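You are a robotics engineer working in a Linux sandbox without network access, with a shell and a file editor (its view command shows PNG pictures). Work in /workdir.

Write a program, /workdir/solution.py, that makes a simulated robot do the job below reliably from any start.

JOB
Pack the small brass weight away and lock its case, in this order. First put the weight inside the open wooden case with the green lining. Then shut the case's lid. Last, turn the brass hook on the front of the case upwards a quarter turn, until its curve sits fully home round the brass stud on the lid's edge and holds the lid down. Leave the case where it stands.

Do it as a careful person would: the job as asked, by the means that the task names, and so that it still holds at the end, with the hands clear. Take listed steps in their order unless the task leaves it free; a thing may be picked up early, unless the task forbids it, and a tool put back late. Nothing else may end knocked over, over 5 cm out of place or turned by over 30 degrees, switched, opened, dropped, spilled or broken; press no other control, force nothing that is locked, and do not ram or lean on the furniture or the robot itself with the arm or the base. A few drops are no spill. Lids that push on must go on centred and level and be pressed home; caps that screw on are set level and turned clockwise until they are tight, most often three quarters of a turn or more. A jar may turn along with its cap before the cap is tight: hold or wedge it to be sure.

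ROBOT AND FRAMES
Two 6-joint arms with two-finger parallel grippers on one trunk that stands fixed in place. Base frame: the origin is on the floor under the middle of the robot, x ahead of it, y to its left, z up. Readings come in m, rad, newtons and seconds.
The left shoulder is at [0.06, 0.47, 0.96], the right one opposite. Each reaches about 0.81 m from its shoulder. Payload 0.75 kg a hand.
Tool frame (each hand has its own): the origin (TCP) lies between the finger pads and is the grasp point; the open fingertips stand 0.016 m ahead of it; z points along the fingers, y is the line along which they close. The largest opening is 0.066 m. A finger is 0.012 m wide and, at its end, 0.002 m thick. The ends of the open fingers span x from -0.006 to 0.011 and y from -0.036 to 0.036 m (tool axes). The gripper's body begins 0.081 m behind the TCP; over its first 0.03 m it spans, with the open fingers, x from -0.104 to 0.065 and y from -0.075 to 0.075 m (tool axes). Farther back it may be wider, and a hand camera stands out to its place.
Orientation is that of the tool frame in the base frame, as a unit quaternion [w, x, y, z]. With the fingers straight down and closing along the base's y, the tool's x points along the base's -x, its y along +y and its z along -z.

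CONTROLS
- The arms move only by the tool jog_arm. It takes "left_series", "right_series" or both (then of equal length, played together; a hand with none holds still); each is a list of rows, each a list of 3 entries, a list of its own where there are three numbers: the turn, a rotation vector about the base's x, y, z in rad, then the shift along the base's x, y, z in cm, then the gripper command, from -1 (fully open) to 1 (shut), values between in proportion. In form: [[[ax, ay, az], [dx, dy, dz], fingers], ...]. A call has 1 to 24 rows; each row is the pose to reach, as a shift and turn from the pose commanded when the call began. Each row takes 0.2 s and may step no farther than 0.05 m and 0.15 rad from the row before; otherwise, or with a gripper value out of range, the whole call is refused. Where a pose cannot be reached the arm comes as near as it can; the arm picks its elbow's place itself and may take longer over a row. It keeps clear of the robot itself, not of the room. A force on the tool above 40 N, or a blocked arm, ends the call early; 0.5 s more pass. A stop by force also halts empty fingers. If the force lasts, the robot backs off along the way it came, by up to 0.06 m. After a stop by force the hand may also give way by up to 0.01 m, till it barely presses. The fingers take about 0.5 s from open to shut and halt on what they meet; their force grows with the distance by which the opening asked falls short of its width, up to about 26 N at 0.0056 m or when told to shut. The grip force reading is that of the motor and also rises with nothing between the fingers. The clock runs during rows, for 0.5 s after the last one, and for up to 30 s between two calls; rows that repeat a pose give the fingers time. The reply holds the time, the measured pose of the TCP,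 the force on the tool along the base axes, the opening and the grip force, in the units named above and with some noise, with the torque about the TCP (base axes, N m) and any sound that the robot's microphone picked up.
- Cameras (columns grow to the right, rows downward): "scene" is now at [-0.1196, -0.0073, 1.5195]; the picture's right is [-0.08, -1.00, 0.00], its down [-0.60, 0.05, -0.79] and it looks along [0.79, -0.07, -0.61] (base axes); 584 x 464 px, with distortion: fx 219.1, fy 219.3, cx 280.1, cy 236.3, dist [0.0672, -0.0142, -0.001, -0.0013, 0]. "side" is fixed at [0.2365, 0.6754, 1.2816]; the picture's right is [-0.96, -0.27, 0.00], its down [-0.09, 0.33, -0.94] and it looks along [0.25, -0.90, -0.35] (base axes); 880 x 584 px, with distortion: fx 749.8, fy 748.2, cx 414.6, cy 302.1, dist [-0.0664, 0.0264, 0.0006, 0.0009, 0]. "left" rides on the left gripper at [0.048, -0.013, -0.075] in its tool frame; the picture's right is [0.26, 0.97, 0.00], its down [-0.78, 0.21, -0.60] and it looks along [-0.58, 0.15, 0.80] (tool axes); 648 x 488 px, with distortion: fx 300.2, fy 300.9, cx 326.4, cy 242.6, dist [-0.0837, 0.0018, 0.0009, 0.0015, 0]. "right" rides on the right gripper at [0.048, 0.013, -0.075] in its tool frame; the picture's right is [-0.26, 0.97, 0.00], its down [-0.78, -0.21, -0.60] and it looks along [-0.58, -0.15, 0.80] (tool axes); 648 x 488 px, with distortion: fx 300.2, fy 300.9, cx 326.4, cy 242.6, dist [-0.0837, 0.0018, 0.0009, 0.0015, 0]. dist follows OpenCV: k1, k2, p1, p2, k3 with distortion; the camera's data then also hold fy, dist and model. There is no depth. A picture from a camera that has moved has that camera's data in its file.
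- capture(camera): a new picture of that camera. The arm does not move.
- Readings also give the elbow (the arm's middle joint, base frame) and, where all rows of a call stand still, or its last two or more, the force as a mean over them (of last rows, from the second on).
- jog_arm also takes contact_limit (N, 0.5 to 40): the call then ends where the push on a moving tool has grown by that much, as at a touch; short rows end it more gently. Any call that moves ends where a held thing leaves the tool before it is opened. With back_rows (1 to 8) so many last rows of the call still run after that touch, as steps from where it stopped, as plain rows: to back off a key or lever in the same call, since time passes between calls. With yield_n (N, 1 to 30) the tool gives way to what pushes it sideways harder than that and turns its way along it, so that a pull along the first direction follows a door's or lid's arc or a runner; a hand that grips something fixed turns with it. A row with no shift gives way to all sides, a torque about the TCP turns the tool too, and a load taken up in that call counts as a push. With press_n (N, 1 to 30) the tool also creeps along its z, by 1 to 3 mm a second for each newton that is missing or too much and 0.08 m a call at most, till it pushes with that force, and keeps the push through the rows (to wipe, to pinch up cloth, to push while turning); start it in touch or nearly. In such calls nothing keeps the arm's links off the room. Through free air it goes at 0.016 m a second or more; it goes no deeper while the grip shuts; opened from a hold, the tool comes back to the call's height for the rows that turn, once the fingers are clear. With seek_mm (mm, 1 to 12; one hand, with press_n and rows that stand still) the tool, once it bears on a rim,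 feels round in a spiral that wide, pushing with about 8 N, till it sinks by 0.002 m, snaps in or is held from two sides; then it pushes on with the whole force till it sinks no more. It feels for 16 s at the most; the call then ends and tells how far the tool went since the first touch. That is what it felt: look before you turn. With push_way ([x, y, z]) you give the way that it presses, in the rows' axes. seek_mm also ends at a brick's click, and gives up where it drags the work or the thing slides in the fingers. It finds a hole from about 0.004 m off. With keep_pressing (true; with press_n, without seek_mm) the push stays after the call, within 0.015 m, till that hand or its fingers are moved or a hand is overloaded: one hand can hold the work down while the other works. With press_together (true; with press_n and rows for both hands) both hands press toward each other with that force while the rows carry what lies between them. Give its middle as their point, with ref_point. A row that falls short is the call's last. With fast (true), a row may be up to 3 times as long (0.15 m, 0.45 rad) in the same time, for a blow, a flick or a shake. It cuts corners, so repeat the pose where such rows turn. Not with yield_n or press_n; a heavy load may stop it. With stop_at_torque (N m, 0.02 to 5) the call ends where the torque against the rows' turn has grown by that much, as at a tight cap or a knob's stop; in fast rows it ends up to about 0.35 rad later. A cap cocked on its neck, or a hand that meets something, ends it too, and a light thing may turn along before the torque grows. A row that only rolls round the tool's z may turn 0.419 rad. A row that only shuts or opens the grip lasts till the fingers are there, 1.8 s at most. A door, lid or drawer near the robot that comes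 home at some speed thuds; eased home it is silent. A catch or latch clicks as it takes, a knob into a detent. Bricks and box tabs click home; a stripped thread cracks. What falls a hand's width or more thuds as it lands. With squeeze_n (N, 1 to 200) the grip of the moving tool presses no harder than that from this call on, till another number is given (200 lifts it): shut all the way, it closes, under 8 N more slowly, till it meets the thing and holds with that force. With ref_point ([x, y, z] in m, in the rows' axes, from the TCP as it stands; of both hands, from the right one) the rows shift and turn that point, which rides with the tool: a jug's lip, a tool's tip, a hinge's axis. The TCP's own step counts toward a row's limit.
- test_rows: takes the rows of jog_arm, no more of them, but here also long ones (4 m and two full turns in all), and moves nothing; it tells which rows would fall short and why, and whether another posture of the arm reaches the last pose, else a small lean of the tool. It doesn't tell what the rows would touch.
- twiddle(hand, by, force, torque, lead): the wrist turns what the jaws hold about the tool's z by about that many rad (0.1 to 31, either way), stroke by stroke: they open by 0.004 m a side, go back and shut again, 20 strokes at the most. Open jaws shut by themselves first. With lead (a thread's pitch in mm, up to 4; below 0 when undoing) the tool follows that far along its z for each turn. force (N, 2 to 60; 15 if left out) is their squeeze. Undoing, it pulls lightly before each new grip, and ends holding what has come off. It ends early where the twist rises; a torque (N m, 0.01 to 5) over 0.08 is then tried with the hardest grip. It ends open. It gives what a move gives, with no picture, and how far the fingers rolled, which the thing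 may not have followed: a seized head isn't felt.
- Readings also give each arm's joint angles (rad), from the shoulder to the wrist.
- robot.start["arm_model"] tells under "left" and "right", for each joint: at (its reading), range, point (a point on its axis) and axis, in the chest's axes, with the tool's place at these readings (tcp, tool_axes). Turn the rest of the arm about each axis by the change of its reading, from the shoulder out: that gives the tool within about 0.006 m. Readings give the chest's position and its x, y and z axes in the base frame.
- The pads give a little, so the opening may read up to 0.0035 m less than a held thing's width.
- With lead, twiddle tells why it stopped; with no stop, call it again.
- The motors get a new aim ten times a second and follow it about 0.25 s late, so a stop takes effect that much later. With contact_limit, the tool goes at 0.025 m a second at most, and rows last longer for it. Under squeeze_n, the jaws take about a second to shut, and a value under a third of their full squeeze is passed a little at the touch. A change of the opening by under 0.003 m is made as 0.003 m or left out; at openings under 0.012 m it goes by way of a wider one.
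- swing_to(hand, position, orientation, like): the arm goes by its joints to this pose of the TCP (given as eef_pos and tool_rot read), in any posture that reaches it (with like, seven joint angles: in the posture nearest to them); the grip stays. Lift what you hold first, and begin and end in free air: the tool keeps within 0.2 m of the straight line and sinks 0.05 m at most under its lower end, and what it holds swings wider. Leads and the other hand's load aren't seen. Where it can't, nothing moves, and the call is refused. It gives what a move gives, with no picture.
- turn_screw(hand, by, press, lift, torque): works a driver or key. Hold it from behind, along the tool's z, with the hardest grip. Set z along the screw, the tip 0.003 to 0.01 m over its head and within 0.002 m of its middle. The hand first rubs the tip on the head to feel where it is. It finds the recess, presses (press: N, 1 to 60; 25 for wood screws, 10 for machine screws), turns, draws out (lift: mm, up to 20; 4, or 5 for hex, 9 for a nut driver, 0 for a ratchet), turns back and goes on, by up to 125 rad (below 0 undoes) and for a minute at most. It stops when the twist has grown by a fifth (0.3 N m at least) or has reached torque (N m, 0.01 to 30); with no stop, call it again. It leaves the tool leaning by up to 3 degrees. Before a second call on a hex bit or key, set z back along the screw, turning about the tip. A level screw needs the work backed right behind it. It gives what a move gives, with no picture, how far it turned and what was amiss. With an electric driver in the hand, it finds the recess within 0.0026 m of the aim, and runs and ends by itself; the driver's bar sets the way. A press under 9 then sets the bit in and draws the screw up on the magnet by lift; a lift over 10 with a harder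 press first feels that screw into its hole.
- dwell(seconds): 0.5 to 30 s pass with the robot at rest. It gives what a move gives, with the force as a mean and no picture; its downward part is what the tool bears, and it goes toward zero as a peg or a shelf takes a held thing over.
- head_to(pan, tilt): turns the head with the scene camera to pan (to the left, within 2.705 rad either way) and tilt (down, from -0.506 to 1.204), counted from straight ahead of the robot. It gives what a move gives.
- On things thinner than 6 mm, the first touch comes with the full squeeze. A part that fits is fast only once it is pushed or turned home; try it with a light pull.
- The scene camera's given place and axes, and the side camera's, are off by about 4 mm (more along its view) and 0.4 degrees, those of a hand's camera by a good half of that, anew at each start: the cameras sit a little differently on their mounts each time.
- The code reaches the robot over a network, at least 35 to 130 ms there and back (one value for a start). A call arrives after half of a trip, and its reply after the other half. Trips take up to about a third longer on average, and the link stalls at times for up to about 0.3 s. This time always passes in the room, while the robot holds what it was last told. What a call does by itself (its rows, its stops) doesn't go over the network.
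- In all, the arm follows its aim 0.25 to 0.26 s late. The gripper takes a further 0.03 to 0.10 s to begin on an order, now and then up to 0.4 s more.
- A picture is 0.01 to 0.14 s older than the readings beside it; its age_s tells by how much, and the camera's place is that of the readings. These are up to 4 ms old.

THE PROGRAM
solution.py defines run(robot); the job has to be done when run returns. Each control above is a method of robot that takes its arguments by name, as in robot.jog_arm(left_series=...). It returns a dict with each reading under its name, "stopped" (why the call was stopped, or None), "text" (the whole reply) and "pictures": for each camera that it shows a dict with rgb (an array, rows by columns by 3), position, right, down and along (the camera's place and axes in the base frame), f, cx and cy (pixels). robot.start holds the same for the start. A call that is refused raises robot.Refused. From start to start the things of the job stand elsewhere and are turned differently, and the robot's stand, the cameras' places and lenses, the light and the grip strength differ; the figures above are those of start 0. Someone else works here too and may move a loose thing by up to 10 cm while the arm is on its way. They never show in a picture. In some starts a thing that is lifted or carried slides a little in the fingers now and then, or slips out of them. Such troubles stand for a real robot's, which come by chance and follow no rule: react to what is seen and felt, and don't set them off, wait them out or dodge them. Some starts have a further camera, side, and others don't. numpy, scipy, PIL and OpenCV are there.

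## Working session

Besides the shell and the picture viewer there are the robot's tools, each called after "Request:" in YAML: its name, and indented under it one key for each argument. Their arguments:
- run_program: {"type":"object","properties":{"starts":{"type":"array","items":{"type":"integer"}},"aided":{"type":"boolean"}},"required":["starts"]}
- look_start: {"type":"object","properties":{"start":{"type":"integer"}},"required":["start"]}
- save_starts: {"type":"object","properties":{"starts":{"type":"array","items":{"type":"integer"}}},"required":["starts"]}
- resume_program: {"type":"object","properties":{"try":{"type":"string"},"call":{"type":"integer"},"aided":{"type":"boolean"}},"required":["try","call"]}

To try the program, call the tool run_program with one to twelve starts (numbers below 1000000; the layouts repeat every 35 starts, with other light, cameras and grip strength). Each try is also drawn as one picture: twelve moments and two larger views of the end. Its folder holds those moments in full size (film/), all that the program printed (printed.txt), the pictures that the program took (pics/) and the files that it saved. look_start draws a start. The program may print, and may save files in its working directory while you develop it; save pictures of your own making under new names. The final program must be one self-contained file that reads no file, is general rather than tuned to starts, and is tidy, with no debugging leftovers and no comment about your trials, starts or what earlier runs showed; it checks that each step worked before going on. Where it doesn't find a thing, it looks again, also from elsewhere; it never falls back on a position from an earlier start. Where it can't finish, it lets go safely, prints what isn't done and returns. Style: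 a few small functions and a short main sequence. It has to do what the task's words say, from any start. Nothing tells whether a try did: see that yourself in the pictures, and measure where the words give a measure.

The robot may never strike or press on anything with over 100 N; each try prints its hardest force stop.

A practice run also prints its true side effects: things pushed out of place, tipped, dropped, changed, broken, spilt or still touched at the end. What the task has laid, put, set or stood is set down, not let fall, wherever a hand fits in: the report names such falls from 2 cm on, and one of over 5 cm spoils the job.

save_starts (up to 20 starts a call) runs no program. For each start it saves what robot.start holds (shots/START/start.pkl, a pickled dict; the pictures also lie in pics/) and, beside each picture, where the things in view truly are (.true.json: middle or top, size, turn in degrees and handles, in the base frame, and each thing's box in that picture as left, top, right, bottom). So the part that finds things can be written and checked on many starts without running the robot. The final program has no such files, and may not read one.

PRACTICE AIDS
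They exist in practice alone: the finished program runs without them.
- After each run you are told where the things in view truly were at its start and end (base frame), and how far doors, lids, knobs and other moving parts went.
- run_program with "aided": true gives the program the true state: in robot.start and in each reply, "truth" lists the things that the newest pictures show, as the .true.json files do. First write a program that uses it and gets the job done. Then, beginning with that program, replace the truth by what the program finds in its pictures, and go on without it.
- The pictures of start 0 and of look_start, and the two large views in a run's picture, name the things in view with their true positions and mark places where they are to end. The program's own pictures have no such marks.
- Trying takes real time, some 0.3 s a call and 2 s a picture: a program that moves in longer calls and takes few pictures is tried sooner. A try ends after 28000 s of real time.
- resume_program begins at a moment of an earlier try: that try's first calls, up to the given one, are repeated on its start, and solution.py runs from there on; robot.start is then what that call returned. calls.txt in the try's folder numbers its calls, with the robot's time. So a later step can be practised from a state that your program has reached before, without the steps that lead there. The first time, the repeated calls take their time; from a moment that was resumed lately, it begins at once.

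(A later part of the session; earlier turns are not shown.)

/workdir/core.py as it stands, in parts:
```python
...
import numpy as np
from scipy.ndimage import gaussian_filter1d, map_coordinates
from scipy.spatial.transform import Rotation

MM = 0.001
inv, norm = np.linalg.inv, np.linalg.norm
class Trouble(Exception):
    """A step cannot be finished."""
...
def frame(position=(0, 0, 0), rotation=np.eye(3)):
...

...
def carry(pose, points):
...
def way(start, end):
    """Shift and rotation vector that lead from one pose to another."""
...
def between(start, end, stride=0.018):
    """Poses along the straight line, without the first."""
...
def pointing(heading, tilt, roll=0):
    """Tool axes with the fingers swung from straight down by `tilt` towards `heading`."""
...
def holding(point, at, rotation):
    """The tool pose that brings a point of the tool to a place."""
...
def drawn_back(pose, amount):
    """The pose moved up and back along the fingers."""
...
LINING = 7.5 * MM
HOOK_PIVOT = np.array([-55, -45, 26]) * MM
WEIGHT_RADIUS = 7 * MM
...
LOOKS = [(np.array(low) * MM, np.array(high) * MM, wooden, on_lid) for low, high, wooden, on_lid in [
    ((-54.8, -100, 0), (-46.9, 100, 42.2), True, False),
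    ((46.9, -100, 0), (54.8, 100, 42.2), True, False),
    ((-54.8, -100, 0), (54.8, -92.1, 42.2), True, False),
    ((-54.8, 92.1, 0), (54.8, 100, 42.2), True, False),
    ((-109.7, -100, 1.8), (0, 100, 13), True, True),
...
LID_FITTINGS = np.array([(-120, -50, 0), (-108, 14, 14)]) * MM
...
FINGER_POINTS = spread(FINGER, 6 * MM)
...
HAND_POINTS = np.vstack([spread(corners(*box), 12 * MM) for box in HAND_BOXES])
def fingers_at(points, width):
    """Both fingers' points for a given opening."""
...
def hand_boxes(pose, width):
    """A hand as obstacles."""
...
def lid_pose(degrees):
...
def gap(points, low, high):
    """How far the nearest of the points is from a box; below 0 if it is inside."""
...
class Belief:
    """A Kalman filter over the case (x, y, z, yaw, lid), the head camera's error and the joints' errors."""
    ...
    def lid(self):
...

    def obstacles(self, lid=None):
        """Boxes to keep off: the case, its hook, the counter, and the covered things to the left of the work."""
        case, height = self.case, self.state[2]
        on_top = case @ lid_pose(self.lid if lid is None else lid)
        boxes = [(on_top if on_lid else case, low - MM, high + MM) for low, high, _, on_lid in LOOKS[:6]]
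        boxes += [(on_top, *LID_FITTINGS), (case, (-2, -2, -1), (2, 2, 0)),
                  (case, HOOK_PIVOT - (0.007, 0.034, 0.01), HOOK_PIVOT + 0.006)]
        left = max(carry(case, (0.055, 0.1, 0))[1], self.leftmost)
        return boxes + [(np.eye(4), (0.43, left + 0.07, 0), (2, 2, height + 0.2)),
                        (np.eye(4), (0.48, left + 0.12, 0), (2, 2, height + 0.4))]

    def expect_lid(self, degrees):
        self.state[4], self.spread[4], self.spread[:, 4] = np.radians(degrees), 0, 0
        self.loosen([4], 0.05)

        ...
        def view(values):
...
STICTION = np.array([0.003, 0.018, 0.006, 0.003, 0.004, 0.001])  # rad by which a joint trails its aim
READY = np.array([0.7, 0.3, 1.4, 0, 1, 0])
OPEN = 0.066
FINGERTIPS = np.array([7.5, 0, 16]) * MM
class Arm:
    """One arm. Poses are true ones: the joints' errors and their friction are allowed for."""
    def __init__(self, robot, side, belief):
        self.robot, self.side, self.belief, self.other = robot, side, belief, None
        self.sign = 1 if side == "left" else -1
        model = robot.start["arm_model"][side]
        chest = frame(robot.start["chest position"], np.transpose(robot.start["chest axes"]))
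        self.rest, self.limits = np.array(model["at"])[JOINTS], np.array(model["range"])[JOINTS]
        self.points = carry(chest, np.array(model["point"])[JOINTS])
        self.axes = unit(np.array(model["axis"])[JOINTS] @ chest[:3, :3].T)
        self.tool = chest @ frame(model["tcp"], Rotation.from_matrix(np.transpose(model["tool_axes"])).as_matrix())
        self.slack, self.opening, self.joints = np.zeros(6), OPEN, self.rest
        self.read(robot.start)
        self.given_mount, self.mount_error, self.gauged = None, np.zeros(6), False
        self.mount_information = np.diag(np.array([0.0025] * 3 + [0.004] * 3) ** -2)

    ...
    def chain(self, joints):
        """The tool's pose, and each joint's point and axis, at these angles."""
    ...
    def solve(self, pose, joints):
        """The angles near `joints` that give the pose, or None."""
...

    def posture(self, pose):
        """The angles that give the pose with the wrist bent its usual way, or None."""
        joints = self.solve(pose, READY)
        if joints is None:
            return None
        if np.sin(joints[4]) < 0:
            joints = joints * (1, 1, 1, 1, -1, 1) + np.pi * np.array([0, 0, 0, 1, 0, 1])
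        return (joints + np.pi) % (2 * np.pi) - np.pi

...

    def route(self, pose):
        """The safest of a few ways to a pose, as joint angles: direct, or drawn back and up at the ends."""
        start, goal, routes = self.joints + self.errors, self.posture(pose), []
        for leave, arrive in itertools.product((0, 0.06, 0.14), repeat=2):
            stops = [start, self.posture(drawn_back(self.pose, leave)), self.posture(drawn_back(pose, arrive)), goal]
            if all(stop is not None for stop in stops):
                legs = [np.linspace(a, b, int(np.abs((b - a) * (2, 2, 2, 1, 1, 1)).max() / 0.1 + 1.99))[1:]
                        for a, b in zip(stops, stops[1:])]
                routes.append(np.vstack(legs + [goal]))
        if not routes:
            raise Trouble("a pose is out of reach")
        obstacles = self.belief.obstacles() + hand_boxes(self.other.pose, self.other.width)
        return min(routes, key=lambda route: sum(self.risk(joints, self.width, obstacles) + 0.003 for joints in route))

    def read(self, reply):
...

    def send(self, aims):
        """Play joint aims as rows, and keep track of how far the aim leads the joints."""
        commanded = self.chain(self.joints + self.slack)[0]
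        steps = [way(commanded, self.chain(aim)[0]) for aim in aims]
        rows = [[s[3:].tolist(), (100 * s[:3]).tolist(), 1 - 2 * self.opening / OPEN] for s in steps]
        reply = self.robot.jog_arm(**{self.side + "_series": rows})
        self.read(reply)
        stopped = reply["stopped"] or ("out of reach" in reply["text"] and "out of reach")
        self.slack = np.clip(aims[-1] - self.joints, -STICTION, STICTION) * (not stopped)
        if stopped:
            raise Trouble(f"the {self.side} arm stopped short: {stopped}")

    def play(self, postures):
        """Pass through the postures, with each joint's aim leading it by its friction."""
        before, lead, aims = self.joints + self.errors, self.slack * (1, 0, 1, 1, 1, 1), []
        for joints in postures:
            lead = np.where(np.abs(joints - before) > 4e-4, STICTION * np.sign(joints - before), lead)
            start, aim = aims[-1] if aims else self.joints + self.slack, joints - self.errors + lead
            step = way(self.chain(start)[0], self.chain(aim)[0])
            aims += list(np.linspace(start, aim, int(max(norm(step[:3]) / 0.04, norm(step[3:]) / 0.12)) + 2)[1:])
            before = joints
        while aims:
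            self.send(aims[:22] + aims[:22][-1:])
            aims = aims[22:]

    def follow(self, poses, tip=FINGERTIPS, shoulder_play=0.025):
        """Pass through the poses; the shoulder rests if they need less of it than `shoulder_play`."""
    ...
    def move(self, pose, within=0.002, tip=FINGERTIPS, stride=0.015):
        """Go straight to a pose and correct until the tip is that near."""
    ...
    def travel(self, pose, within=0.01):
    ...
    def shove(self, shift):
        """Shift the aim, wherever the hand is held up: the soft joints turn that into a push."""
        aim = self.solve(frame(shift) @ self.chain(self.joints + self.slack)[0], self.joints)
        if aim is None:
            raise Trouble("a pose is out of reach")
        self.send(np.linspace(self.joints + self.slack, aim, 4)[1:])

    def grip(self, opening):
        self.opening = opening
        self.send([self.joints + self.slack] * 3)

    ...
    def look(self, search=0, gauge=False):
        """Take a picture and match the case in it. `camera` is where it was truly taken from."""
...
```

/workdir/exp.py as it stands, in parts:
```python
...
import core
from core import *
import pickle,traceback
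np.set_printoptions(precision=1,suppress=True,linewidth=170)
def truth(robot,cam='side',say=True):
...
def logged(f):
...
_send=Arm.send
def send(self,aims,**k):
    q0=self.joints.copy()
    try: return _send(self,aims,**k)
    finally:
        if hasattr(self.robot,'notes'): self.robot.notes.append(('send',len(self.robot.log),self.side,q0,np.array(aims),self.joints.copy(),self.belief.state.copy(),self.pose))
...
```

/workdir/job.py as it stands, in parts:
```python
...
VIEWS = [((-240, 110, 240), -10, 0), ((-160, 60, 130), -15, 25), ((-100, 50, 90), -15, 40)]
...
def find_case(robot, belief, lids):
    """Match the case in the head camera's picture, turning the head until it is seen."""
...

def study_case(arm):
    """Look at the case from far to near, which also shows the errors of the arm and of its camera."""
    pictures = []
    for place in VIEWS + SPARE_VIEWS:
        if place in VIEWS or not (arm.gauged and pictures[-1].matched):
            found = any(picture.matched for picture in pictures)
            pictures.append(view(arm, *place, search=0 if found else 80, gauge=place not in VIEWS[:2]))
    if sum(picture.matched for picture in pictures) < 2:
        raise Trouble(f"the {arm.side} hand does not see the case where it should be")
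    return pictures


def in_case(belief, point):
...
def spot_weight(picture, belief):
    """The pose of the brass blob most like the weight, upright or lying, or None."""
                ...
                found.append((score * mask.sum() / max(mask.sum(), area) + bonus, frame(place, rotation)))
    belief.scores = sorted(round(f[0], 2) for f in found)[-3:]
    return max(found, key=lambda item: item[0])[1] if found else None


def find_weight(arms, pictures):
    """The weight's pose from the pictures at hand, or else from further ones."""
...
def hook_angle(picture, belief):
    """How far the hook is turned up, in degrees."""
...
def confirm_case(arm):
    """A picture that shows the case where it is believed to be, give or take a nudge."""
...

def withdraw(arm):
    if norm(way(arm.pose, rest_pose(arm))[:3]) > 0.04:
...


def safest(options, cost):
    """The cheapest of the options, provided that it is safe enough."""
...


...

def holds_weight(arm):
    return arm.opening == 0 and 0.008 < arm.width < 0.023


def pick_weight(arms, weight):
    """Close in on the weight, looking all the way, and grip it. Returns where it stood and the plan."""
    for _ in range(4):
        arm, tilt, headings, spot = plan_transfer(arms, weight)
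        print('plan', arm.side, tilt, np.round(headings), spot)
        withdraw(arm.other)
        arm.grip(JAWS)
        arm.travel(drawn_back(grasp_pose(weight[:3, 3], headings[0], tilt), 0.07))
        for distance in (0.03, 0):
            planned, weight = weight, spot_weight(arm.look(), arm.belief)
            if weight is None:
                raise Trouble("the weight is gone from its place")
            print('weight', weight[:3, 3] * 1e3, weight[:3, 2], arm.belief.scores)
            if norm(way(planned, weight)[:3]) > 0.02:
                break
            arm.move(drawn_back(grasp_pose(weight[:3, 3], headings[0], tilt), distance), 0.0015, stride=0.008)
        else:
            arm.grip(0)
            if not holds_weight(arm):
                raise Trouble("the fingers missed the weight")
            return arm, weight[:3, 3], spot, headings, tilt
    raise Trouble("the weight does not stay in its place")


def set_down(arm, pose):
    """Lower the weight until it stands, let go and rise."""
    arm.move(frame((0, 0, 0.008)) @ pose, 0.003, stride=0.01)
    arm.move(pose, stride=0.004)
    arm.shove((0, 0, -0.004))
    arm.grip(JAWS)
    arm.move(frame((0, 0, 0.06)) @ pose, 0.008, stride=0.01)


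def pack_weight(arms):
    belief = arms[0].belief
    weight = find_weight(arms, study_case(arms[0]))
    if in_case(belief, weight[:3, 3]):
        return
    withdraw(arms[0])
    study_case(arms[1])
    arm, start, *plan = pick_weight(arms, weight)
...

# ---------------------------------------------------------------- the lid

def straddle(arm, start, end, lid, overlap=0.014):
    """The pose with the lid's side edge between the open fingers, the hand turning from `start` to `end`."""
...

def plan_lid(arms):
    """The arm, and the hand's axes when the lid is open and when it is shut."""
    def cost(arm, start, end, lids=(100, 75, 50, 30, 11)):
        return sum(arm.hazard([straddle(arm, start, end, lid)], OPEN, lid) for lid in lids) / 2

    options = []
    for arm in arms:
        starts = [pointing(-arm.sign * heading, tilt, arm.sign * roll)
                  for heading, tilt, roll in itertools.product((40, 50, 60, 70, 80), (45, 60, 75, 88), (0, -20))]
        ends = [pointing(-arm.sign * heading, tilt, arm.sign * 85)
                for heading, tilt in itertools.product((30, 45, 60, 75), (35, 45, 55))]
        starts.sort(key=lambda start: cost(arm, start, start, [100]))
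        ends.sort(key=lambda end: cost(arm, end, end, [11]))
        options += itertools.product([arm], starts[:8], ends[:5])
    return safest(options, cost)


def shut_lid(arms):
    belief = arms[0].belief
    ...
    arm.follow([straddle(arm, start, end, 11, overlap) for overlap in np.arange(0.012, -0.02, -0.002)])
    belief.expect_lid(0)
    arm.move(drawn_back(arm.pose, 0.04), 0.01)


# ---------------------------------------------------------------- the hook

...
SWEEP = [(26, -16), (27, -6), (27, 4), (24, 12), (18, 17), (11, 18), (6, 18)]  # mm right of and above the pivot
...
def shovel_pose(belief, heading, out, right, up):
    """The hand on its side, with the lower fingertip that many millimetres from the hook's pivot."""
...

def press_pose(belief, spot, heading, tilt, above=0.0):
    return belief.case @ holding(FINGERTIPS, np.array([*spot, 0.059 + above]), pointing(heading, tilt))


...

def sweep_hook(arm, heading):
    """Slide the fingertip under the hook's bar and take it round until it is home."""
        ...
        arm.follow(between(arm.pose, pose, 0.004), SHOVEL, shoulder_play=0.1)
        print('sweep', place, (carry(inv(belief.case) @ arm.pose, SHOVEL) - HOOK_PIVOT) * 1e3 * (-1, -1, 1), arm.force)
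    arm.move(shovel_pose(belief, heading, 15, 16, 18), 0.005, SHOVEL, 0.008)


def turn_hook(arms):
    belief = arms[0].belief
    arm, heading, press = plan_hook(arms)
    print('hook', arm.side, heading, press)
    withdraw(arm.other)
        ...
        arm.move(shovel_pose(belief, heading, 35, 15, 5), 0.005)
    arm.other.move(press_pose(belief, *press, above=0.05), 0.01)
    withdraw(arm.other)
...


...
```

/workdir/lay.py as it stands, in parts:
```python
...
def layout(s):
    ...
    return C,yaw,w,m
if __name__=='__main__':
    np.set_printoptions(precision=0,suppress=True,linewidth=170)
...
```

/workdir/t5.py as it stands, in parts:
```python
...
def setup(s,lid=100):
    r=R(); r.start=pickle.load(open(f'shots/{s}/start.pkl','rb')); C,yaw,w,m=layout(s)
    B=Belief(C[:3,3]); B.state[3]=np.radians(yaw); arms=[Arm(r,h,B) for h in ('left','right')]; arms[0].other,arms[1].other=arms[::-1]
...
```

View /workdir/v/a.png

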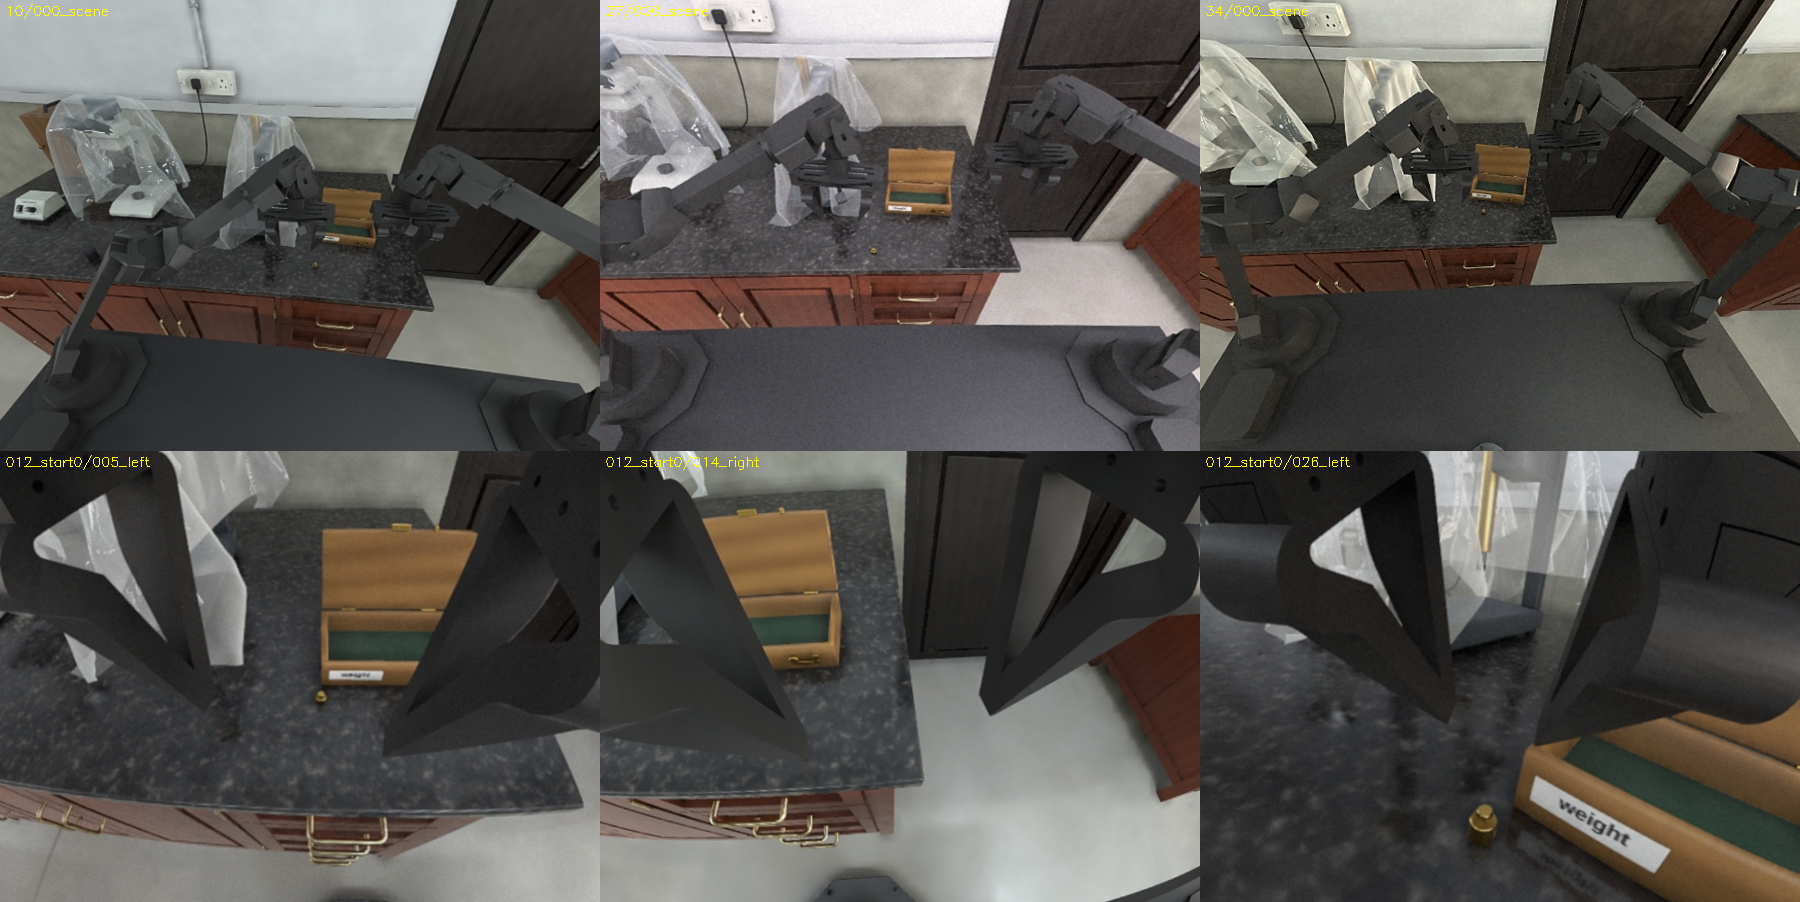

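```bash
cd /workdir && python3 - <<'EOF'
s=open('core.py').read()
old=s[s.index('    def obstacles(self, lid=None):'):s.index('    def expect_lid')]
new='''    def obstacles(self, lid=None):
        """Boxes to keep off: the case with its lid and fittings, and the counter."""
        case, on_top = self.case, self.case @ lid_pose(self.lid if lid is None else lid)
        boxes = [(on_top if on_lid else case, low - MM, high + MM) for low, high, _, on_lid in LOOKS[:6]]
        return boxes + [(on_top, *LID_FITTINGS), (case, (-2, -2, -1), (2, 2, 0)),
                        (case, HOOK_PIVOT - (0.007, 0.034, 0.01), HOOK_PIVOT + 0.006)]

    def neighbourhood(self):
        """Boxes best avoided: where the covered instruments may stand, back and to the left of the work."""
        left, height = max(carry(self.case, (0.055, 0.1, 0))[1], self.leftmost), self.state[2]
        return [((0.48, left + 0.06, 0), (2, 2, height + 0.15)), ((0.5, left + 0.11, 0), (2, 2, height + 0.4))]

'''
s=s.replace(old,new)
old=s[s.index('    def posture(self, pose):'):s.index('    def route(self, pose):')]
new='''    def stretch(self, pose):
        """The share of its reach that the arm needs for a pose."""
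        shoulder, elbow, wrist = self.points[[1, 2, 4]]
        return norm(carry(pose @ inv(self.tool), wrist) - shoulder) / (norm(elbow - shoulder) + norm(wrist - elbow))

    def posture(self, pose):
        """The angles that give the pose with the wrist bent its usual way, or None."""
        joints = self.solve(pose, READY) if self.stretch(pose) < 0.995 else None
        if joints is None:
            return None
        if np.sin(joints[4]) < 0:
            joints = joints * (1, 1, 1, 1, -1, 1) + np.pi * np.array([0, 0, 0, 1, 0, 1])
        return (joints + np.pi) % (2 * np.pi) - np.pi

    def risk(self, joints, width, obstacles):
        """About 1 at a touch, a stretched arm, a straight wrist or a joint's stop, and far less well away."""
        pose, points, _ = self.chain(joints)
        parts = [(carry(pose, np.vstack(fingers_at(FINGER_POINTS, width))), 0, 0.003),
                 (carry(pose, HAND_POINTS), 0, 0.006), (np.linspace(points[2], points[4], 12), 0.035, 0.008)]
        gaps = [(gap((part - place[:3, 3]) @ place[:3, :3], low, high) - girth) / scale
                for place, low, high in obstacles for part, girth, scale in parts]
        gaps += [1.5 + (gap(part, low, high) - girth) / 0.02
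                 for low, high in self.belief.neighbourhood() for part, girth, _ in parts]
        margins = np.r_[joints - self.limits[:, 0], self.limits[:, 1] - joints, joints[4] - 0.15, joints[2] - 0.7]
        return np.exp(-np.clip(np.r_[gaps, margins / 0.1], -5, 20)).sum()

    def hazard(self, poses, width, lid=None, extra=()):
        """The greatest risk among these poses."""
        obstacles, postures = [*self.belief.obstacles(lid), *extra], [self.posture(pose) for pose in poses]
        if any(joints is None for joints in postures):
            return 1e4 * max(map(self.stretch, poses))
        return max(self.risk(joints, width, obstacles) for joints in postures)

'''
s=s.replace(old,new)
s=s.replace("from scipy.ndimage import gaussian_filter1d, map_coordinates\n","from scipy.ndimage import gaussian_filter1d, map_coordinates\nfrom scipy.optimize import differential_evolution\n")
open('core.py','w').write(s)

s=open('job.py').read()
old=s[s.index('def safest('):s.index('def holds_weight')]
new='''def cheapest(cost, *bounds):
    """The least cost within the bounds, and the values that give it."""
    found = differential_evolution(lambda values: cost(*values), bounds, seed=0, maxiter=14, popsize=7, polish=False)
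    return found.fun, *found.x


def safest(plans):
    """The rest of the plan whose first entry, its cost, is least, provided that it is safe enough."""
    cost, *plan = min(plans, key=lambda plan: plan[0], default=[np.inf])
    if cost > TOO_RISKY:
        raise Trouble("there is no safe way")
    print('cost', round(cost, 2))
    return plan


# ---------------------------------------------------------------- the weight

JAWS = 0.032
CARRY_HEIGHT = 0.062
RELAY = (-0.11, 0.04)  # where the weight is left for the other hand if no hand can take it all the way


def grasp_pose(centre, heading, tilt):
    return holding(FINGERTIPS, centre - (0, 0, 0.002), pointing(heading, tilt))


def carry_poses(belief, start, tilt, first, last, *spot):
    """Low poses that take the weight from `start` round the lid to above a spot, and down."""
    start = carry(inv(belief.case), start)
    floor = LINING * in_case(belief, carry(belief.case, (*spot, 0)))
    places = [(*start[:2], CARRY_HEIGHT), (min(start[0], spot[0]), start[1], CARRY_HEIGHT), (*spot, CARRY_HEIGHT),
              (*spot, floor + WEIGHT_RADIUS)]
    return [grasp_pose(carry(belief.case, place), heading, tilt)
            for place, heading in zip(places, (first, first, last, last))]


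def plan_transfer(arms, weight):
    """The arm, its tilt, its headings at the weight and at the goal, and the spot to set the weight on."""
    belief, centre, axis = arms[0].belief, weight[:3, 3], weight[:3, 2]
    plans = []
    for arm, tilt in itertools.product(arms, (12, 22, 32, 42, 52)):
        def pick_cost(heading):
            pose = grasp_pose(centre, heading, tilt)
            poses = [pose, drawn_back(pose, 0.06), frame((0, 0, 0.05)) @ pose]
            return arm.hazard(poses, JAWS) + 3 * (axis @ pose[:3, 1]) ** 2 + abs(heading - arm.bearing(centre)) / 1000

        def place_cost(heading, *spot):
            poses = carry_poses(belief, centre, tilt, first, heading, *spot)
            return arm.hazard(poses[1:], JAWS) + 2 * norm(spot) + abs(heading - first) / 1000

        cost, first = cheapest(pick_cost, arm.bearing(centre) + np.array([-70, 70]))
        if cost < TOO_RISKY:
            cost += abs(tilt - 30) / 200
            bearing = arm.bearing(belief.case[:3, 3])
            more, *rest = cheapest(place_cost, (bearing - 45, bearing + 45), (-0.022, 0.02), (-0.06, 0.06))
            plans.append((cost + more, arm, tilt, first, *rest))
            if norm(carry(inv(belief.case), centre)[:2] - RELAY) > 0.04:
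                plans.append((cost + place_cost(bearing, *RELAY) + 2, arm, tilt, first, bearing, *RELAY))
    return safest(plans)


'''
s=s.replace(old,new)
old=s[s.index('def pick_weight'):s.index('# ---------------------------------------------------------------- the lid')]
new='''def pick_weight(arms, weight):
    """Close in on the weight, looking all the way, and grip it. Returns the arm, the weight's place and the plan."""
    for _ in range(4):
        arm, tilt, heading, *rest = plan_transfer(arms, weight)
        print('plan', arm.side, tilt, np.round([heading, rest[0]]), np.array(rest[1:]) * 1e3)
        withdraw(arm.other)
        arm.grip(JAWS)
        arm.travel(drawn_back(grasp_pose(weight[:3, 3], heading, tilt), 0.07))
        for distance in (0.03, 0):
            planned, weight = weight, spot_weight(arm.look(), arm.belief)
            if weight is None:
                raise Trouble("the weight is gone from its place")
            print('weight', weight[:3, 3] * 1e3, weight[:3, 2], arm.belief.scores)
            if norm(way(planned, weight)[:3]) > 0.02:
                break
            arm.move(drawn_back(grasp_pose(weight[:3, 3], heading, tilt), distance), 0.002, stride=0.008)
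        else:
            arm.grip(0)
            if not holds_weight(arm):
                raise Trouble("the fingers missed the weight")
            return arm, weight[:3, 3], tilt, heading, *rest
    raise Trouble("the weight does not stay in its place")


def set_down(arm, pose):
    """Lower the weight until it stands, let go and rise."""
    arm.move(frame((0, 0, 0.008)) @ pose, 0.003, stride=0.01)
    arm.move(pose, stride=0.004)
    arm.shove((0, 0, -0.004))
    arm.grip(JAWS)
    arm.move(frame((0, 0, 0.05)) @ pose, 0.008, stride=0.01)


def transfer_weight(arms, weight):
    """Take the weight to its next place, and return the pose in which it is seen there."""
    arm, *plan = pick_weight(arms, weight)
    poses = carry_poses(arm.belief, *plan)
    arm.move(poses[0], 0.004)
    arm.follow(between(*poses[:2]) + between(*poses[1:3]))
    confirm_case(arm)
    poses = carry_poses(arm.belief, *plan)
    arm.move(poses[2], 0.004)
    if not holds_weight(arm):
        raise Trouble("the weight slipped")
    set_down(arm, poses[3])
    weight = spot_weight(arm.look(), arm.belief)
    if weight is None:
        raise Trouble("the weight is not seen where it was put")
    print('placed', carry(inv(arm.belief.case), weight[:3, 3]) * 1e3, arm.belief.scores)
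    return weight


def pack_weight(arms):
    pictures = study_case(arms[1])
    weight = find_weight(arms, study_case(arms[0]) + pictures)
    for _ in range(3):
        if in_case(arms[0].belief, weight[:3, 3]):
            return
        weight = transfer_weight(arms, weight)
    raise Trouble("the weight does not get into the case")


'''
s=s.replace(old,new)
old=s[s.index('def plan_lid'):s.index('def shut_lid')]
new='''def plan_lid(arms):
    """The arm, and the hand's axes when the lid is open and when it is shut."""
    plans = []
    for arm in arms:
        def axes(heading, tilt, roll, last_heading, last_tilt):
            return (pointing(-arm.sign * heading, tilt, arm.sign * roll),
                    pointing(-arm.sign * last_heading, last_tilt, arm.sign * 85))

        def cost(*values):
            risks = [arm.hazard([straddle(arm, *axes(*values), lid)], OPEN, lid) for lid in (100, 70, 40, 11)]
            return sum(risks) / 2 + norm(np.subtract(values, (60, 75, 0, 55, 45))) / 200

        least, *values = cheapest(cost, (35, 85), (45, 90), (-25, 15), (25, 75), (30, 58))
        plans.append((least + (arm.side == "left"), arm, *axes(*values)))
    return safest(plans)


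'''
s=s.replace(old,new)
s=s.replace('''    belief.expect_lid(0)
    arm.move(drawn_back(arm.pose, 0.04), 0.01)
''','''    belief.expect_lid(0)
    arm.move(drawn_back(arm.pose, 0.04), 0.01)
    if not view(arm, *VIEWS[2]).matched or belief.lid > 30:
        raise Trouble("the lid is not down")
''')
old=s[s.index('def press_pose'):s.index('def sweep_hook')]
new='''def press_pose(belief, x, y, heading, tilt, above):
    return belief.case @ holding(FINGERTIPS, np.array([x, y, 0.059 + above]), pointing(heading, tilt))


def plan_hook(arms):
    """The arm that turns the hook and its heading, and where and how the other one bears on the lid."""
    belief = arms[0].belief
    plans = []
    for arm in arms:
        def sweep(heading):
            return [shovel_pose(belief, heading, 4, *place) for place in SWEEP[::3]]

        def press_cost(x, y, turned, tilt):
            leverage = max(0.17 / (0.1 - y), 0.11 / (0.065 - x))
            poses = [press_pose(belief, x, y, turned, tilt, above) for above in (0.008, 0.05)]
            return arm.other.hazard(poses, 0, 0, boxes) + 0.2 * leverage + tilt / 1000

        cost, heading = cheapest(lambda heading: arm.hazard(sweep(heading), OPEN, 0) + (heading / 12) ** 2, (-20, 18))
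        if cost < TOO_RISKY:
            boxes = [box for pose in sweep(heading)[::2] for box in hand_boxes(pose, OPEN)]
            more, *press = cheapest(press_cost, (-0.04, 0.03), (-0.083, 0.07), sorted((0, 95 * arm.sign)), (25, 70))
            plans.append((cost + more, arm, heading, press))
    return safest(plans)


def bear_down(arm, press):
    """Press the lid home and keep the case from tipping or sliding."""
    arm.grip(0)
    arm.travel(press_pose(arm.belief, *press, 0.05))
    arm.move(press_pose(arm.belief, *press, 0.004), 0.003, stride=0.008)
    for _ in range(9):
        if arm.force[2] > 24 or norm(arm.force) > 32:
            break
        arm.shove((0, 0, -0.008))
    arm.belief.expect_lid(0)
    print('press', arm.force, carry(inv(arm.belief.case) @ arm.pose, FINGERTIPS) * 1e3)


'''
s=s.replace(old,new)
s=s.replace('''LID_DUMMY''','')
s=s.replace('''def study_case(arm):
    """Look at the case from far to near, which also shows the errors of the arm and of its camera."""
    pictures = []
''','''def study_case(arm):
    """Look at the case from far to near, which also shows the errors of the arm and of its camera."""
    withdraw(arm.other)
    pictures = []
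''')
s=s.replace('''def cheapest(''','''TOO_RISKY = 10


def cheapest(''')
s=s.replace("press_pose(belief, *press, above=0.05)","press_pose(belief, *press, 0.05)")
s=s.replace("print('hook', arm.side, heading, press)","print('hook', arm.side, round(heading), np.array(press) * (1e3, 1e3, 1, 1))")
s=s.replace("belief.scores = sorted(round(f[0], 2) for f in found)[-3:]","belief.scores = sorted(float(round(f[0], 2)) for f in found)[-2:]")
open('job.py','w').write(s)
EOF
cat > t3.py <<'EOF'
from job import *
from lay import layout
import pickle,time,sys
from multiprocessing import Pool
np.set_printoptions(precision=2,suppress=True,linewidth=170)
import job,io,contextlib
class R: pass
def one(s):
    r=R(); r.start=pickle.load(open(f'shots/{s}/start.pkl','rb')); C,yaw,w,m=layout(s)
    B=Belief(C[:3,3]); B.state[3]=np.radians(yaw); arms=[Arm(r,h,B) for h in ('left','right')]; arms[0].other,arms[1].other=arms[::-1]
    B.leftmost=w[1]; out=io.StringIO(); t=time.time(); I=lambda v:np.round(v).astype(int)
    with contextlib.redirect_stdout(out):
        try:
          if 'w' in WHAT:
            a,*p=plan_transfer(arms,frame(w+[0,0,.007])); ps=carry_poses(B,w+[0,0,.007],*p); print(a.side[0],I(np.array(p)*(1,1,1,1e3,1e3)),'el',round(min(a.posture(q)[2] for q in ps),2),'|')
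          if 'l' in WHAT:
            a,st,en=plan_lid(arms); f=lambda z:(round(np.degrees(np.arctan2(z[1],z[0]))),round(np.degrees(np.arccos(-z[2])))); print(a.side[0],f(st[:,2]),round(st[2,1],1),f(en[:,2]),'el',round(a.posture(straddle(a,st,en,100))[2],2),'|')
          if 'h' in WHAT:
            B.expect_lid(0); a,h,p=plan_hook(arms); print(a.side[0],round(h),I(np.array(p)*(1e3,1e3,1,1)),'el',round(a.posture(shovel_pose(B,h,0,10,18))[2],2),round(a.other.posture(press_pose(B,*p,0))[2],2))
        except Trouble as e: print(e)
    return f'{s} '+out.getvalue().replace('\n',' ').replace('cost ','')+f' {time.time()-t:.0f}s'
WHAT=sys.argv[1] if len(sys.argv)>1 else 'wlh'
if __name__=='__main__':
    for l in Pool().map(one,[int(a) for a in sys.argv[2:]] or range(35),1): print(l)
EOF
time OMP_NUM_THREADS=1 OPENBLAS_NUM_THREADS=1 python3 t3.py wlh 0 1 3 10 13 15 19 23 27 31 34 30
```

```text
0 1.16 l [32  6 -1  9 31] el 0.92 | 0.41 r (63, 80) 0.0 (26, 37) el 1.06 | 2.4 r 5 [-15 -18 -77  42] el 1.25 1.06  27s
1 2.16 l [22 -1  0 -7  8] el 0.92 | 0.58 r (59, 86) 0.0 (38, 44) el 0.93 | 2.45 r 6 [-15 -19 -82  41] el 0.94 1.17  28s
3 3.23 l [  32   19  -45 -110   40] el 0.82 | 0.37 r (53, 78) -0.1 (27, 35) el 1.12 | 2.64 r 4 [-39  30 -76  63] el 1.68 1.01  16s
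10 1.29 r [ 32  55  -3   8 -36] el 0.8 | 0.37 r (58, 77) -0.1 (25, 32) el 1.19 | 5.15 r 5 [-34  59 -41  58] el 1.65 0.83  21s
13 0.99 l [32  6 -7 10 -2] el 1.28 | 0.72 r (63, 88) 0.0 (74, 57) el 0.87 | 2.51 l 5 [  2 -81  85  70] el 1.68 1.03  27s
15 2.11 l [ 32 -20 -28  10  35] el 0.72 | 0.94 r (42, 89) 0.1 (40, 55) el 0.78 | 2.54 r 4 [  0   1 -60  46] el 1.39 0.99  26s
19 4.23 l [ 22 -70 -14 -16   5] el 0.94 | 0.42 r (64, 47) -0.1 (28, 57) el 1.24 | 2.35 l 5 [  0 -83  93  40] el 1.8 1.37  27s
23 2.35 l [22  3 -1 -4 28] el 1.0 | 0.36 r (61, 74) -0.1 (25, 31) el 1.22 | 2.25 r 5 [-14 -21 -94  36] el 1.64 1.31  28s
27 1.16 r [ 32  58  -4   9 -35] el 0.85 | 0.36 r (63, 75) -0.0 (25, 32) el 1.21 | 3.57 r 5 [-29  52 -47  54] el 1.66 0.9  24s
31 1.03 l [ 32   7 -10  10   8] el 0.97 | 1.58 r (60, 89) -0.3 (75, 57) el 0.69 | 2.78 l 4 [  3 -81  79  69] el 1.53 0.92  22s
34 1.26 r [ 32  48  -7  11 -34] el 0.81 | 0.37 r (68, 74) 0.0 (25, 30) el 1.37 | 3.51 r 5 [  0  30 -27  55] el 1.53 0.87  31s
30 1.49 l [ 32  -4 -31  10  -5] el 0.9 | 0.35 r (63, 75) -0.0 (25, 30) el 1.55 | 2.28 r 5 [-16 -22 -91  42] el 2.09 1.13  27s
real	2m33.326s
user	5m3.761s
sys	0m0.124s
```

```bash
cd /workdir && python3 - <<'EOF'
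s=open('core.py').read()
s=s.replace('''    def send(self, aims):
        """Play joint aims as rows, and keep track of how far the aim leads the joints."""''','''    def send(self, aims, most_slack=STICTION):
        """Play joint aims as rows, and keep track of how far the aim leads the joints."""''')
s=s.replace("self.slack = np.clip(aims[-1] - self.joints, -STICTION, STICTION) * (not stopped)","self.slack = np.clip(aims[-1] - self.joints, -most_slack, most_slack) * (not stopped)")
s=s.replace('''        before, lead, aims = self.joints + self.errors, self.slack * (1, 0, 1, 1, 1, 1), []
''','''        before, aims = self.joints + self.errors, []
        lead = np.clip(self.slack, -STICTION, STICTION) * (1, 0, 1, 1, 1, 1)
''')
s=s.replace("self.send(np.linspace(self.joints + self.slack, aim, 4)[1:])","self.send(np.linspace(self.joints + self.slack, aim, 4)[1:], most_slack=np.inf)")
s=s.replace("self.send([self.joints + self.slack] * 3)","self.send([self.joints + self.slack] * 3, most_slack=np.inf)")
s=s.replace("self.robot, self.side, self.belief, self.other = robot, side, belief, None\n","self.robot, self.side, self.belief = robot, side, belief\n        self.other = self.picked_at = None\n")
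open('core.py','w').write(s)
s=open('exp.py').read()
s=s.replace("def send(self,aims,**k):","def send(self,aims,*a,**k):").replace("_send(self,aims,**k)","_send(self,aims,*a,**k)")
open('exp.py','w').write(s)

s=open('job.py').read()
s=s.replace('''            arm.grip(0)
            if not holds_weight(arm):
                raise Trouble("the fingers missed''','''            arm.picked_at = arm.pose
            arm.grip(0)
            if not holds_weight(arm):
                raise Trouble("the fingers missed''')
s=s.replace('''def withdraw(arm):''','''def face_case(arm):
    """Park the other hand, and get this one's bearings from in front of the case."""
    withdraw(arm.other)
    arm.grip(OPEN)
    if not view(arm, *VIEWS[1], search=40).matched:
        raise Trouble("the case is not as expected")


def withdraw(arm):''')
s=s.replace('''    withdraw(arm.other)
    arm.grip(OPEN)
    if not view(arm, *VIEWS[1]).matched:
        raise Trouble("the case is not as expected")
    lid = min''','''    face_case(arm)
    lid = min''')
s=s.replace('''    if not view(arm, *VIEWS[2]).matched or belief.lid > 30:
        raise Trouble("the lid is not down")
''','''    face_case(arm)
    if belief.lid > 30:
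        raise Trouble("the lid is not down")
''')
old=s[s.index('def turn_hook'):]
new='''def is_locked(arm):
    angle = hook_angle(confirm_case(arm), arm.belief)
    print('angle', angle, round(arm.belief.scores, 2), round(arm.belief.lid, 1))
    if arm.belief.lid > 3.5:
        raise Trouble("the lid is not shut")
    return angle >= 88


def turn_hook(arms):
    belief = arms[0].belief
    arm, heading, press = plan_hook(arms)
    print('hook', arm.side, round(heading), np.array(press) * (1e3, 1e3, 1, 1))
    face_case(arm)
    arm.travel(shovel_pose(belief, heading, 45, 20, 5))
    confirm_case(arm)
    bear_down(arm.other, press)
    for _ in range(3):
        if is_locked(arm):
            break
        sweep_hook(arm, heading)
        arm.move(shovel_pose(belief, heading, 35, 15, 5), 0.005)
    arm.other.move(press_pose(belief, *press, 0.05), 0.01)
    withdraw(arm.other)
    if not is_locked(arm):
        raise Trouble("the hook is not home")


# ---------------------------------------------------------------- the job

def stand_clear(arms):
    """Put back the weight if it is held, and park both hands."""
    for arm in arms:
        if holds_weight(arm):
            for pose in (arm.pose, arm.picked_at):
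                arm.move(frame((*pose[:2, 3], arm.picked_at[2, 3] + CARRY_HEIGHT), pose[:3, :3]), 0.005)
            set_down(arm, arm.picked_at)
        if arm.pose[2, 3] < arm.belief.state[2] + 0.17:
            arm.move(drawn_back(arm.pose, 0.05), 0.015)
    for arm in arms:
        withdraw(arm)
        arm.grip(OPEN)


def persist(robot, arms, step, lids):
    """Try a step until it works, standing clear and looking afresh after each trouble."""
    for attempt in range(5):
        try:
            if attempt or step is pack_weight:
                stand_clear(arms)
                find_case(robot, arms[0].belief, lids)
            step(arms)
            return True
        except (Trouble, robot.Refused) as trouble:
            print(f"{step.__name__}: {trouble}")
    return False


def run(robot):
    belief = Belief((0.5, 0, 0.85))
    arms = [Arm(robot, side, belief) for side in ("left", "right")]
    arms[0].other, arms[1].other = arms[::-1]
    steps = [("put the weight in the case", pack_weight, (100, 85)),
             ("shut the lid", shut_lid, (100, 0, 85, 70, 15)),
             ("turn the hook home", turn_hook, (0, 15))]
    while steps and persist(robot, arms, *steps[0][1:]):
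        steps.pop(0)
    persist(robot, arms, stand_clear, None)
    print("Not done: " + ", ".join(name for name, *_ in steps) if steps else "Done.")
'''
s=s.replace(old,new)
s=s.replace('''            if attempt or step is pack_weight:
                stand_clear(arms)
                find_case(robot, arms[0].belief, lids)''','''            if lids and (attempt or step is pack_weight):
                stand_clear(arms)
                find_case(robot, arms[0].belief, lids)''')
s=s.replace("        print('sweep', place,","        print('sweep', place, TRUE(arm),")
s=s.replace("from core import *\n","from core import *\nTRUE = lambda arm: ''\n",1)
open('job.py','w').write(s)
EOF
cat > solution.py <<'EOF'
import sys; sys.path.insert(0,'/workdir')
from exp import *
import job
def TRUE(arm):
    T=truth(arm.robot,'scene',False); g=lambda n,k:T.get(n,{}).get(k)
    return f"hook {g('weight case hook','now')} tilt {g('weight case','tilt')}"
job.TRUE=TRUE
run=logged(job.run)
EOF
```

```text
(no output)
```

Request:
run_program:
  starts: [0,31]
  aided: true

```text
start 0: the program ran to its end; ended at 205 s after 110 calls; force stops 0; side effects: none; picture: runs/013_start0/film.png
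truly, at the start (base frame, m): 20 gram weight middle [0.466, 0.151, 0.86], turned 46.0 degrees; weight case middle [0.55, 0.05, 0.872], turned -90.0 degrees; weight case lid middle [0.622, 0.05, 0.947], turned to 100.0 degrees (shut 0.0, open 100.0); weight case hook middle [0.491, -0.008, 0.873], turned to 90.0 degrees (shut 0.0, open 90.0); travelling microscope screw drum middle [0.554, 0.368, 1.12], turned to 0.0 degrees (shut 0.0, open 3600.0)
truly, at the end (base frame, m): 20 gram weight middle [0.564, 0.083, 0.868], turned 41.0 degrees; weight case middle [0.554, 0.052, 0.872], turned -89.0 degrees; weight case lid middle [0.554, 0.052, 0.902], turned to -0.0 degrees (shut 0.0, open 100.0); weight case hook middle [0.496, 0.003, 0.889], turned to 0.0 degrees (shut 0.0, open 90.0); travelling microscope screw drum middle [0.554, 0.368, 1.12], turned to 0.0 degrees (shut 0.0, open 3600.0)
truly, parts that move: weight case lid turns from 0 (shut) to 100 (open) degrees: 100 at the start, -0 to 100 on the way, -0 at the end; weight case hook turns from 0 (shut) to 90 (open) degrees: 90 at the start, -0 to 90 on the way, 0 at the end; travelling microscope screw drum turns from 0 (shut) to 3600 (open) degrees: 0 at the start, 0 to 0 on the way, 0 at the end; microscope bench third top drawer slides from 0 (shut) to 370 (open) mm: 0 at the start, 0 to 0 on the way, 0 at the end; microscope bench third upper drawer slides from 0 (shut) to 370 (open) mm: 0 at the start, 0 to 0 on the way, 0 at the end; travelling microscope carriage slides from 0 (shut) to 50 (open) mm: 0 at the start, 0 to 0 on the way, 0 at the end
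cost 1.16
plan left 32 [ 5. -2.] [10.3 29.8]
weight [464.9 150.9 856.5] [0. 0. 1.] [0.79, 0.94]
weight [465.1 151.  856.6] [0. 0. 1.] [0.79, 0.91]
placed [11.  31.5 14.5] [0.33, 0.46]
cost 0.4
lid right [ 0.4  0.9 -0.2] [ 0.5  0.3 -0.8]
  nomatch call 51 0.48 1
cost 2.39
hook right 5 [-20.5 -15.5 -79.9  39.6]
press [ 7.9 -1.4 24.3] [-18.  -19.1  60.8]
angle -2 0.64 0.7
sweep (27, -6) hook 76.3 tilt 0 [-0.4 28.2 -6.9] [-10.9 -21.   -1.7]
sweep (27, 4) hook 50.5 tilt 0 [-0.4 27.2  4.8] [-13.4 -23.   -1. ]
sweep (24, 12) hook 27.8 tilt 0 [-1.1 22.5 14.2] [-13.3 -22.8  -1.6]
sweep (18, 17) hook 9.6 tilt 0 [-1.6 16.6 20.8] [-14.1 -22.5   0.6]
sweep (11, 18) hook -0.0 tilt 0 [-2.2 11.7 19.2] [ -9.3 -12.5   2.8]
sweep (6, 18) hook -0.0 tilt 0 [-3.4 10.  18.4] [-7.  -8.6  3.7]
angle 92 0.67 1.0
angle 90 0.66 1.0
Done.

start 31: the program ran to its end; ended at 264 s after 128 calls; force stops 0; side effects: none; picture: runs/013_start31/film.png
truly, at the start (base frame, m): 20 gram weight middle [0.424, 0.242, 0.86], turned 84.0 degrees; weight case middle [0.599, 0.131, 0.872], turned -101.0 degrees; weight case lid middle [0.67, 0.118, 0.947], turned to 100.0 degrees (shut 0.0, open 100.0); weight case hook middle [0.531, 0.084, 0.873], turned to 90.0 degrees (shut 0.0, open 90.0); travelling microscope screw drum middle [0.554, 0.418, 1.12], turned to 0.0 degrees (shut 0.0, open 3600.0); travelling microscope cover middle [0.733, 0.442, 1.06], its own corners [[0.981, 0.594, 0.85], [0.513, 0.605, 0.85], [0.509, 0.308, 0.877], [0.967, 0.359, 0.915]], 23% lying open
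truly, at the end (base frame, m): 20 gram weight middle [0.609, 0.141, 0.868], turned 65.0 degrees; weight case middle [0.599, 0.131, 0.872], turned -101.0 degrees; weight case lid middle [0.599, 0.131, 0.902], turned to -0.0 degrees (shut 0.0, open 100.0); weight case hook middle [0.533, 0.094, 0.889], turned to 0.0 degrees (shut 0.0, open 90.0); travelling microscope screw drum middle [0.554, 0.418, 1.12], turned to 0.0 degrees (shut 0.0, open 3600.0)
truly, parts that move: weight case lid turns from 0 (shut) to 100 (open) degrees: 100 at the start, -0 to 100 on the way, -0 at the end; weight case hook turns from 0 (shut) to 90 (open) degrees: 90 at the start, 0 to 90 on the way, 0 at the end; travelling microscope screw drum turns from 0 (shut) to 3600 (open) degrees: 0 at the start, 0 to 0 on the way, 0 at the end; microscope bench third top drawer slides from 0 (shut) to 370 (open) mm: 0 at the start, 0 to 0 on the way, 0 at the end; travelling microscope carriage slides from 0 (shut) to 50 (open) mm: 0 at the start, 0 to 0 on the way, 0 at the end; microscope bench third upper drawer slides from 0 (shut) to 370 (open) mm: 0 at the start, 0 to 0 on the way, 0 at the end
cost 1.03
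plan left 32 [  7. -11.] [ 9.5 11.4]
  nomatch call 22 0.52 0
weight [429.1 243.8 853.8] [0. 0. 1.] [0.8, 0.92]
  nomatch call 26 0.0 0
weight [429.1 243.5 853.8] [0. 0. 1.] [0.84, 0.98]
placed [ 8.6 12.2 14.5] [0.31, 0.5]
cost 1.62
lid right [ 0.5  0.9 -0. ] [ 0.3  0.8 -0.6]
  nomatch call 51 0.59 1
cost 2.77
hook left 4 [ -5.5 -81.4  81.9  68.1]
press [-17.1 -14.4  27.9] [  1.  -74.6  61.9]
angle -2 0.61 0.7
sweep (27, -6) hook 76.0 tilt 0 [-0.2 27.8 -6.4] [-11.9  18.4   0. ]
sweep (27, 4) hook 57.9 tilt 0 [ 0.7 30.   3.9] [-12.4  16.4  -1.7]
sweep (24, 12) hook 42.4 tilt 0 [-0.5 29.8 14.5] [-10.9  13.   -1.1]
sweep (18, 17) hook 32.6 tilt 0 [-0.8 26.6 19.4] [-10.5  10.   -1.3]
sweep (11, 18) hook 15.3 tilt 0 [ 0.2 17.5 20.4] [-1.7 -6.7  0.7]
sweep (6, 18) hook 2.2 tilt 0 [ 0.  12.2 18.4] [  7.1 -22.   -3.4]
angle 90 0.65 1.0
angle 90 0.63 1.1
Done.
```

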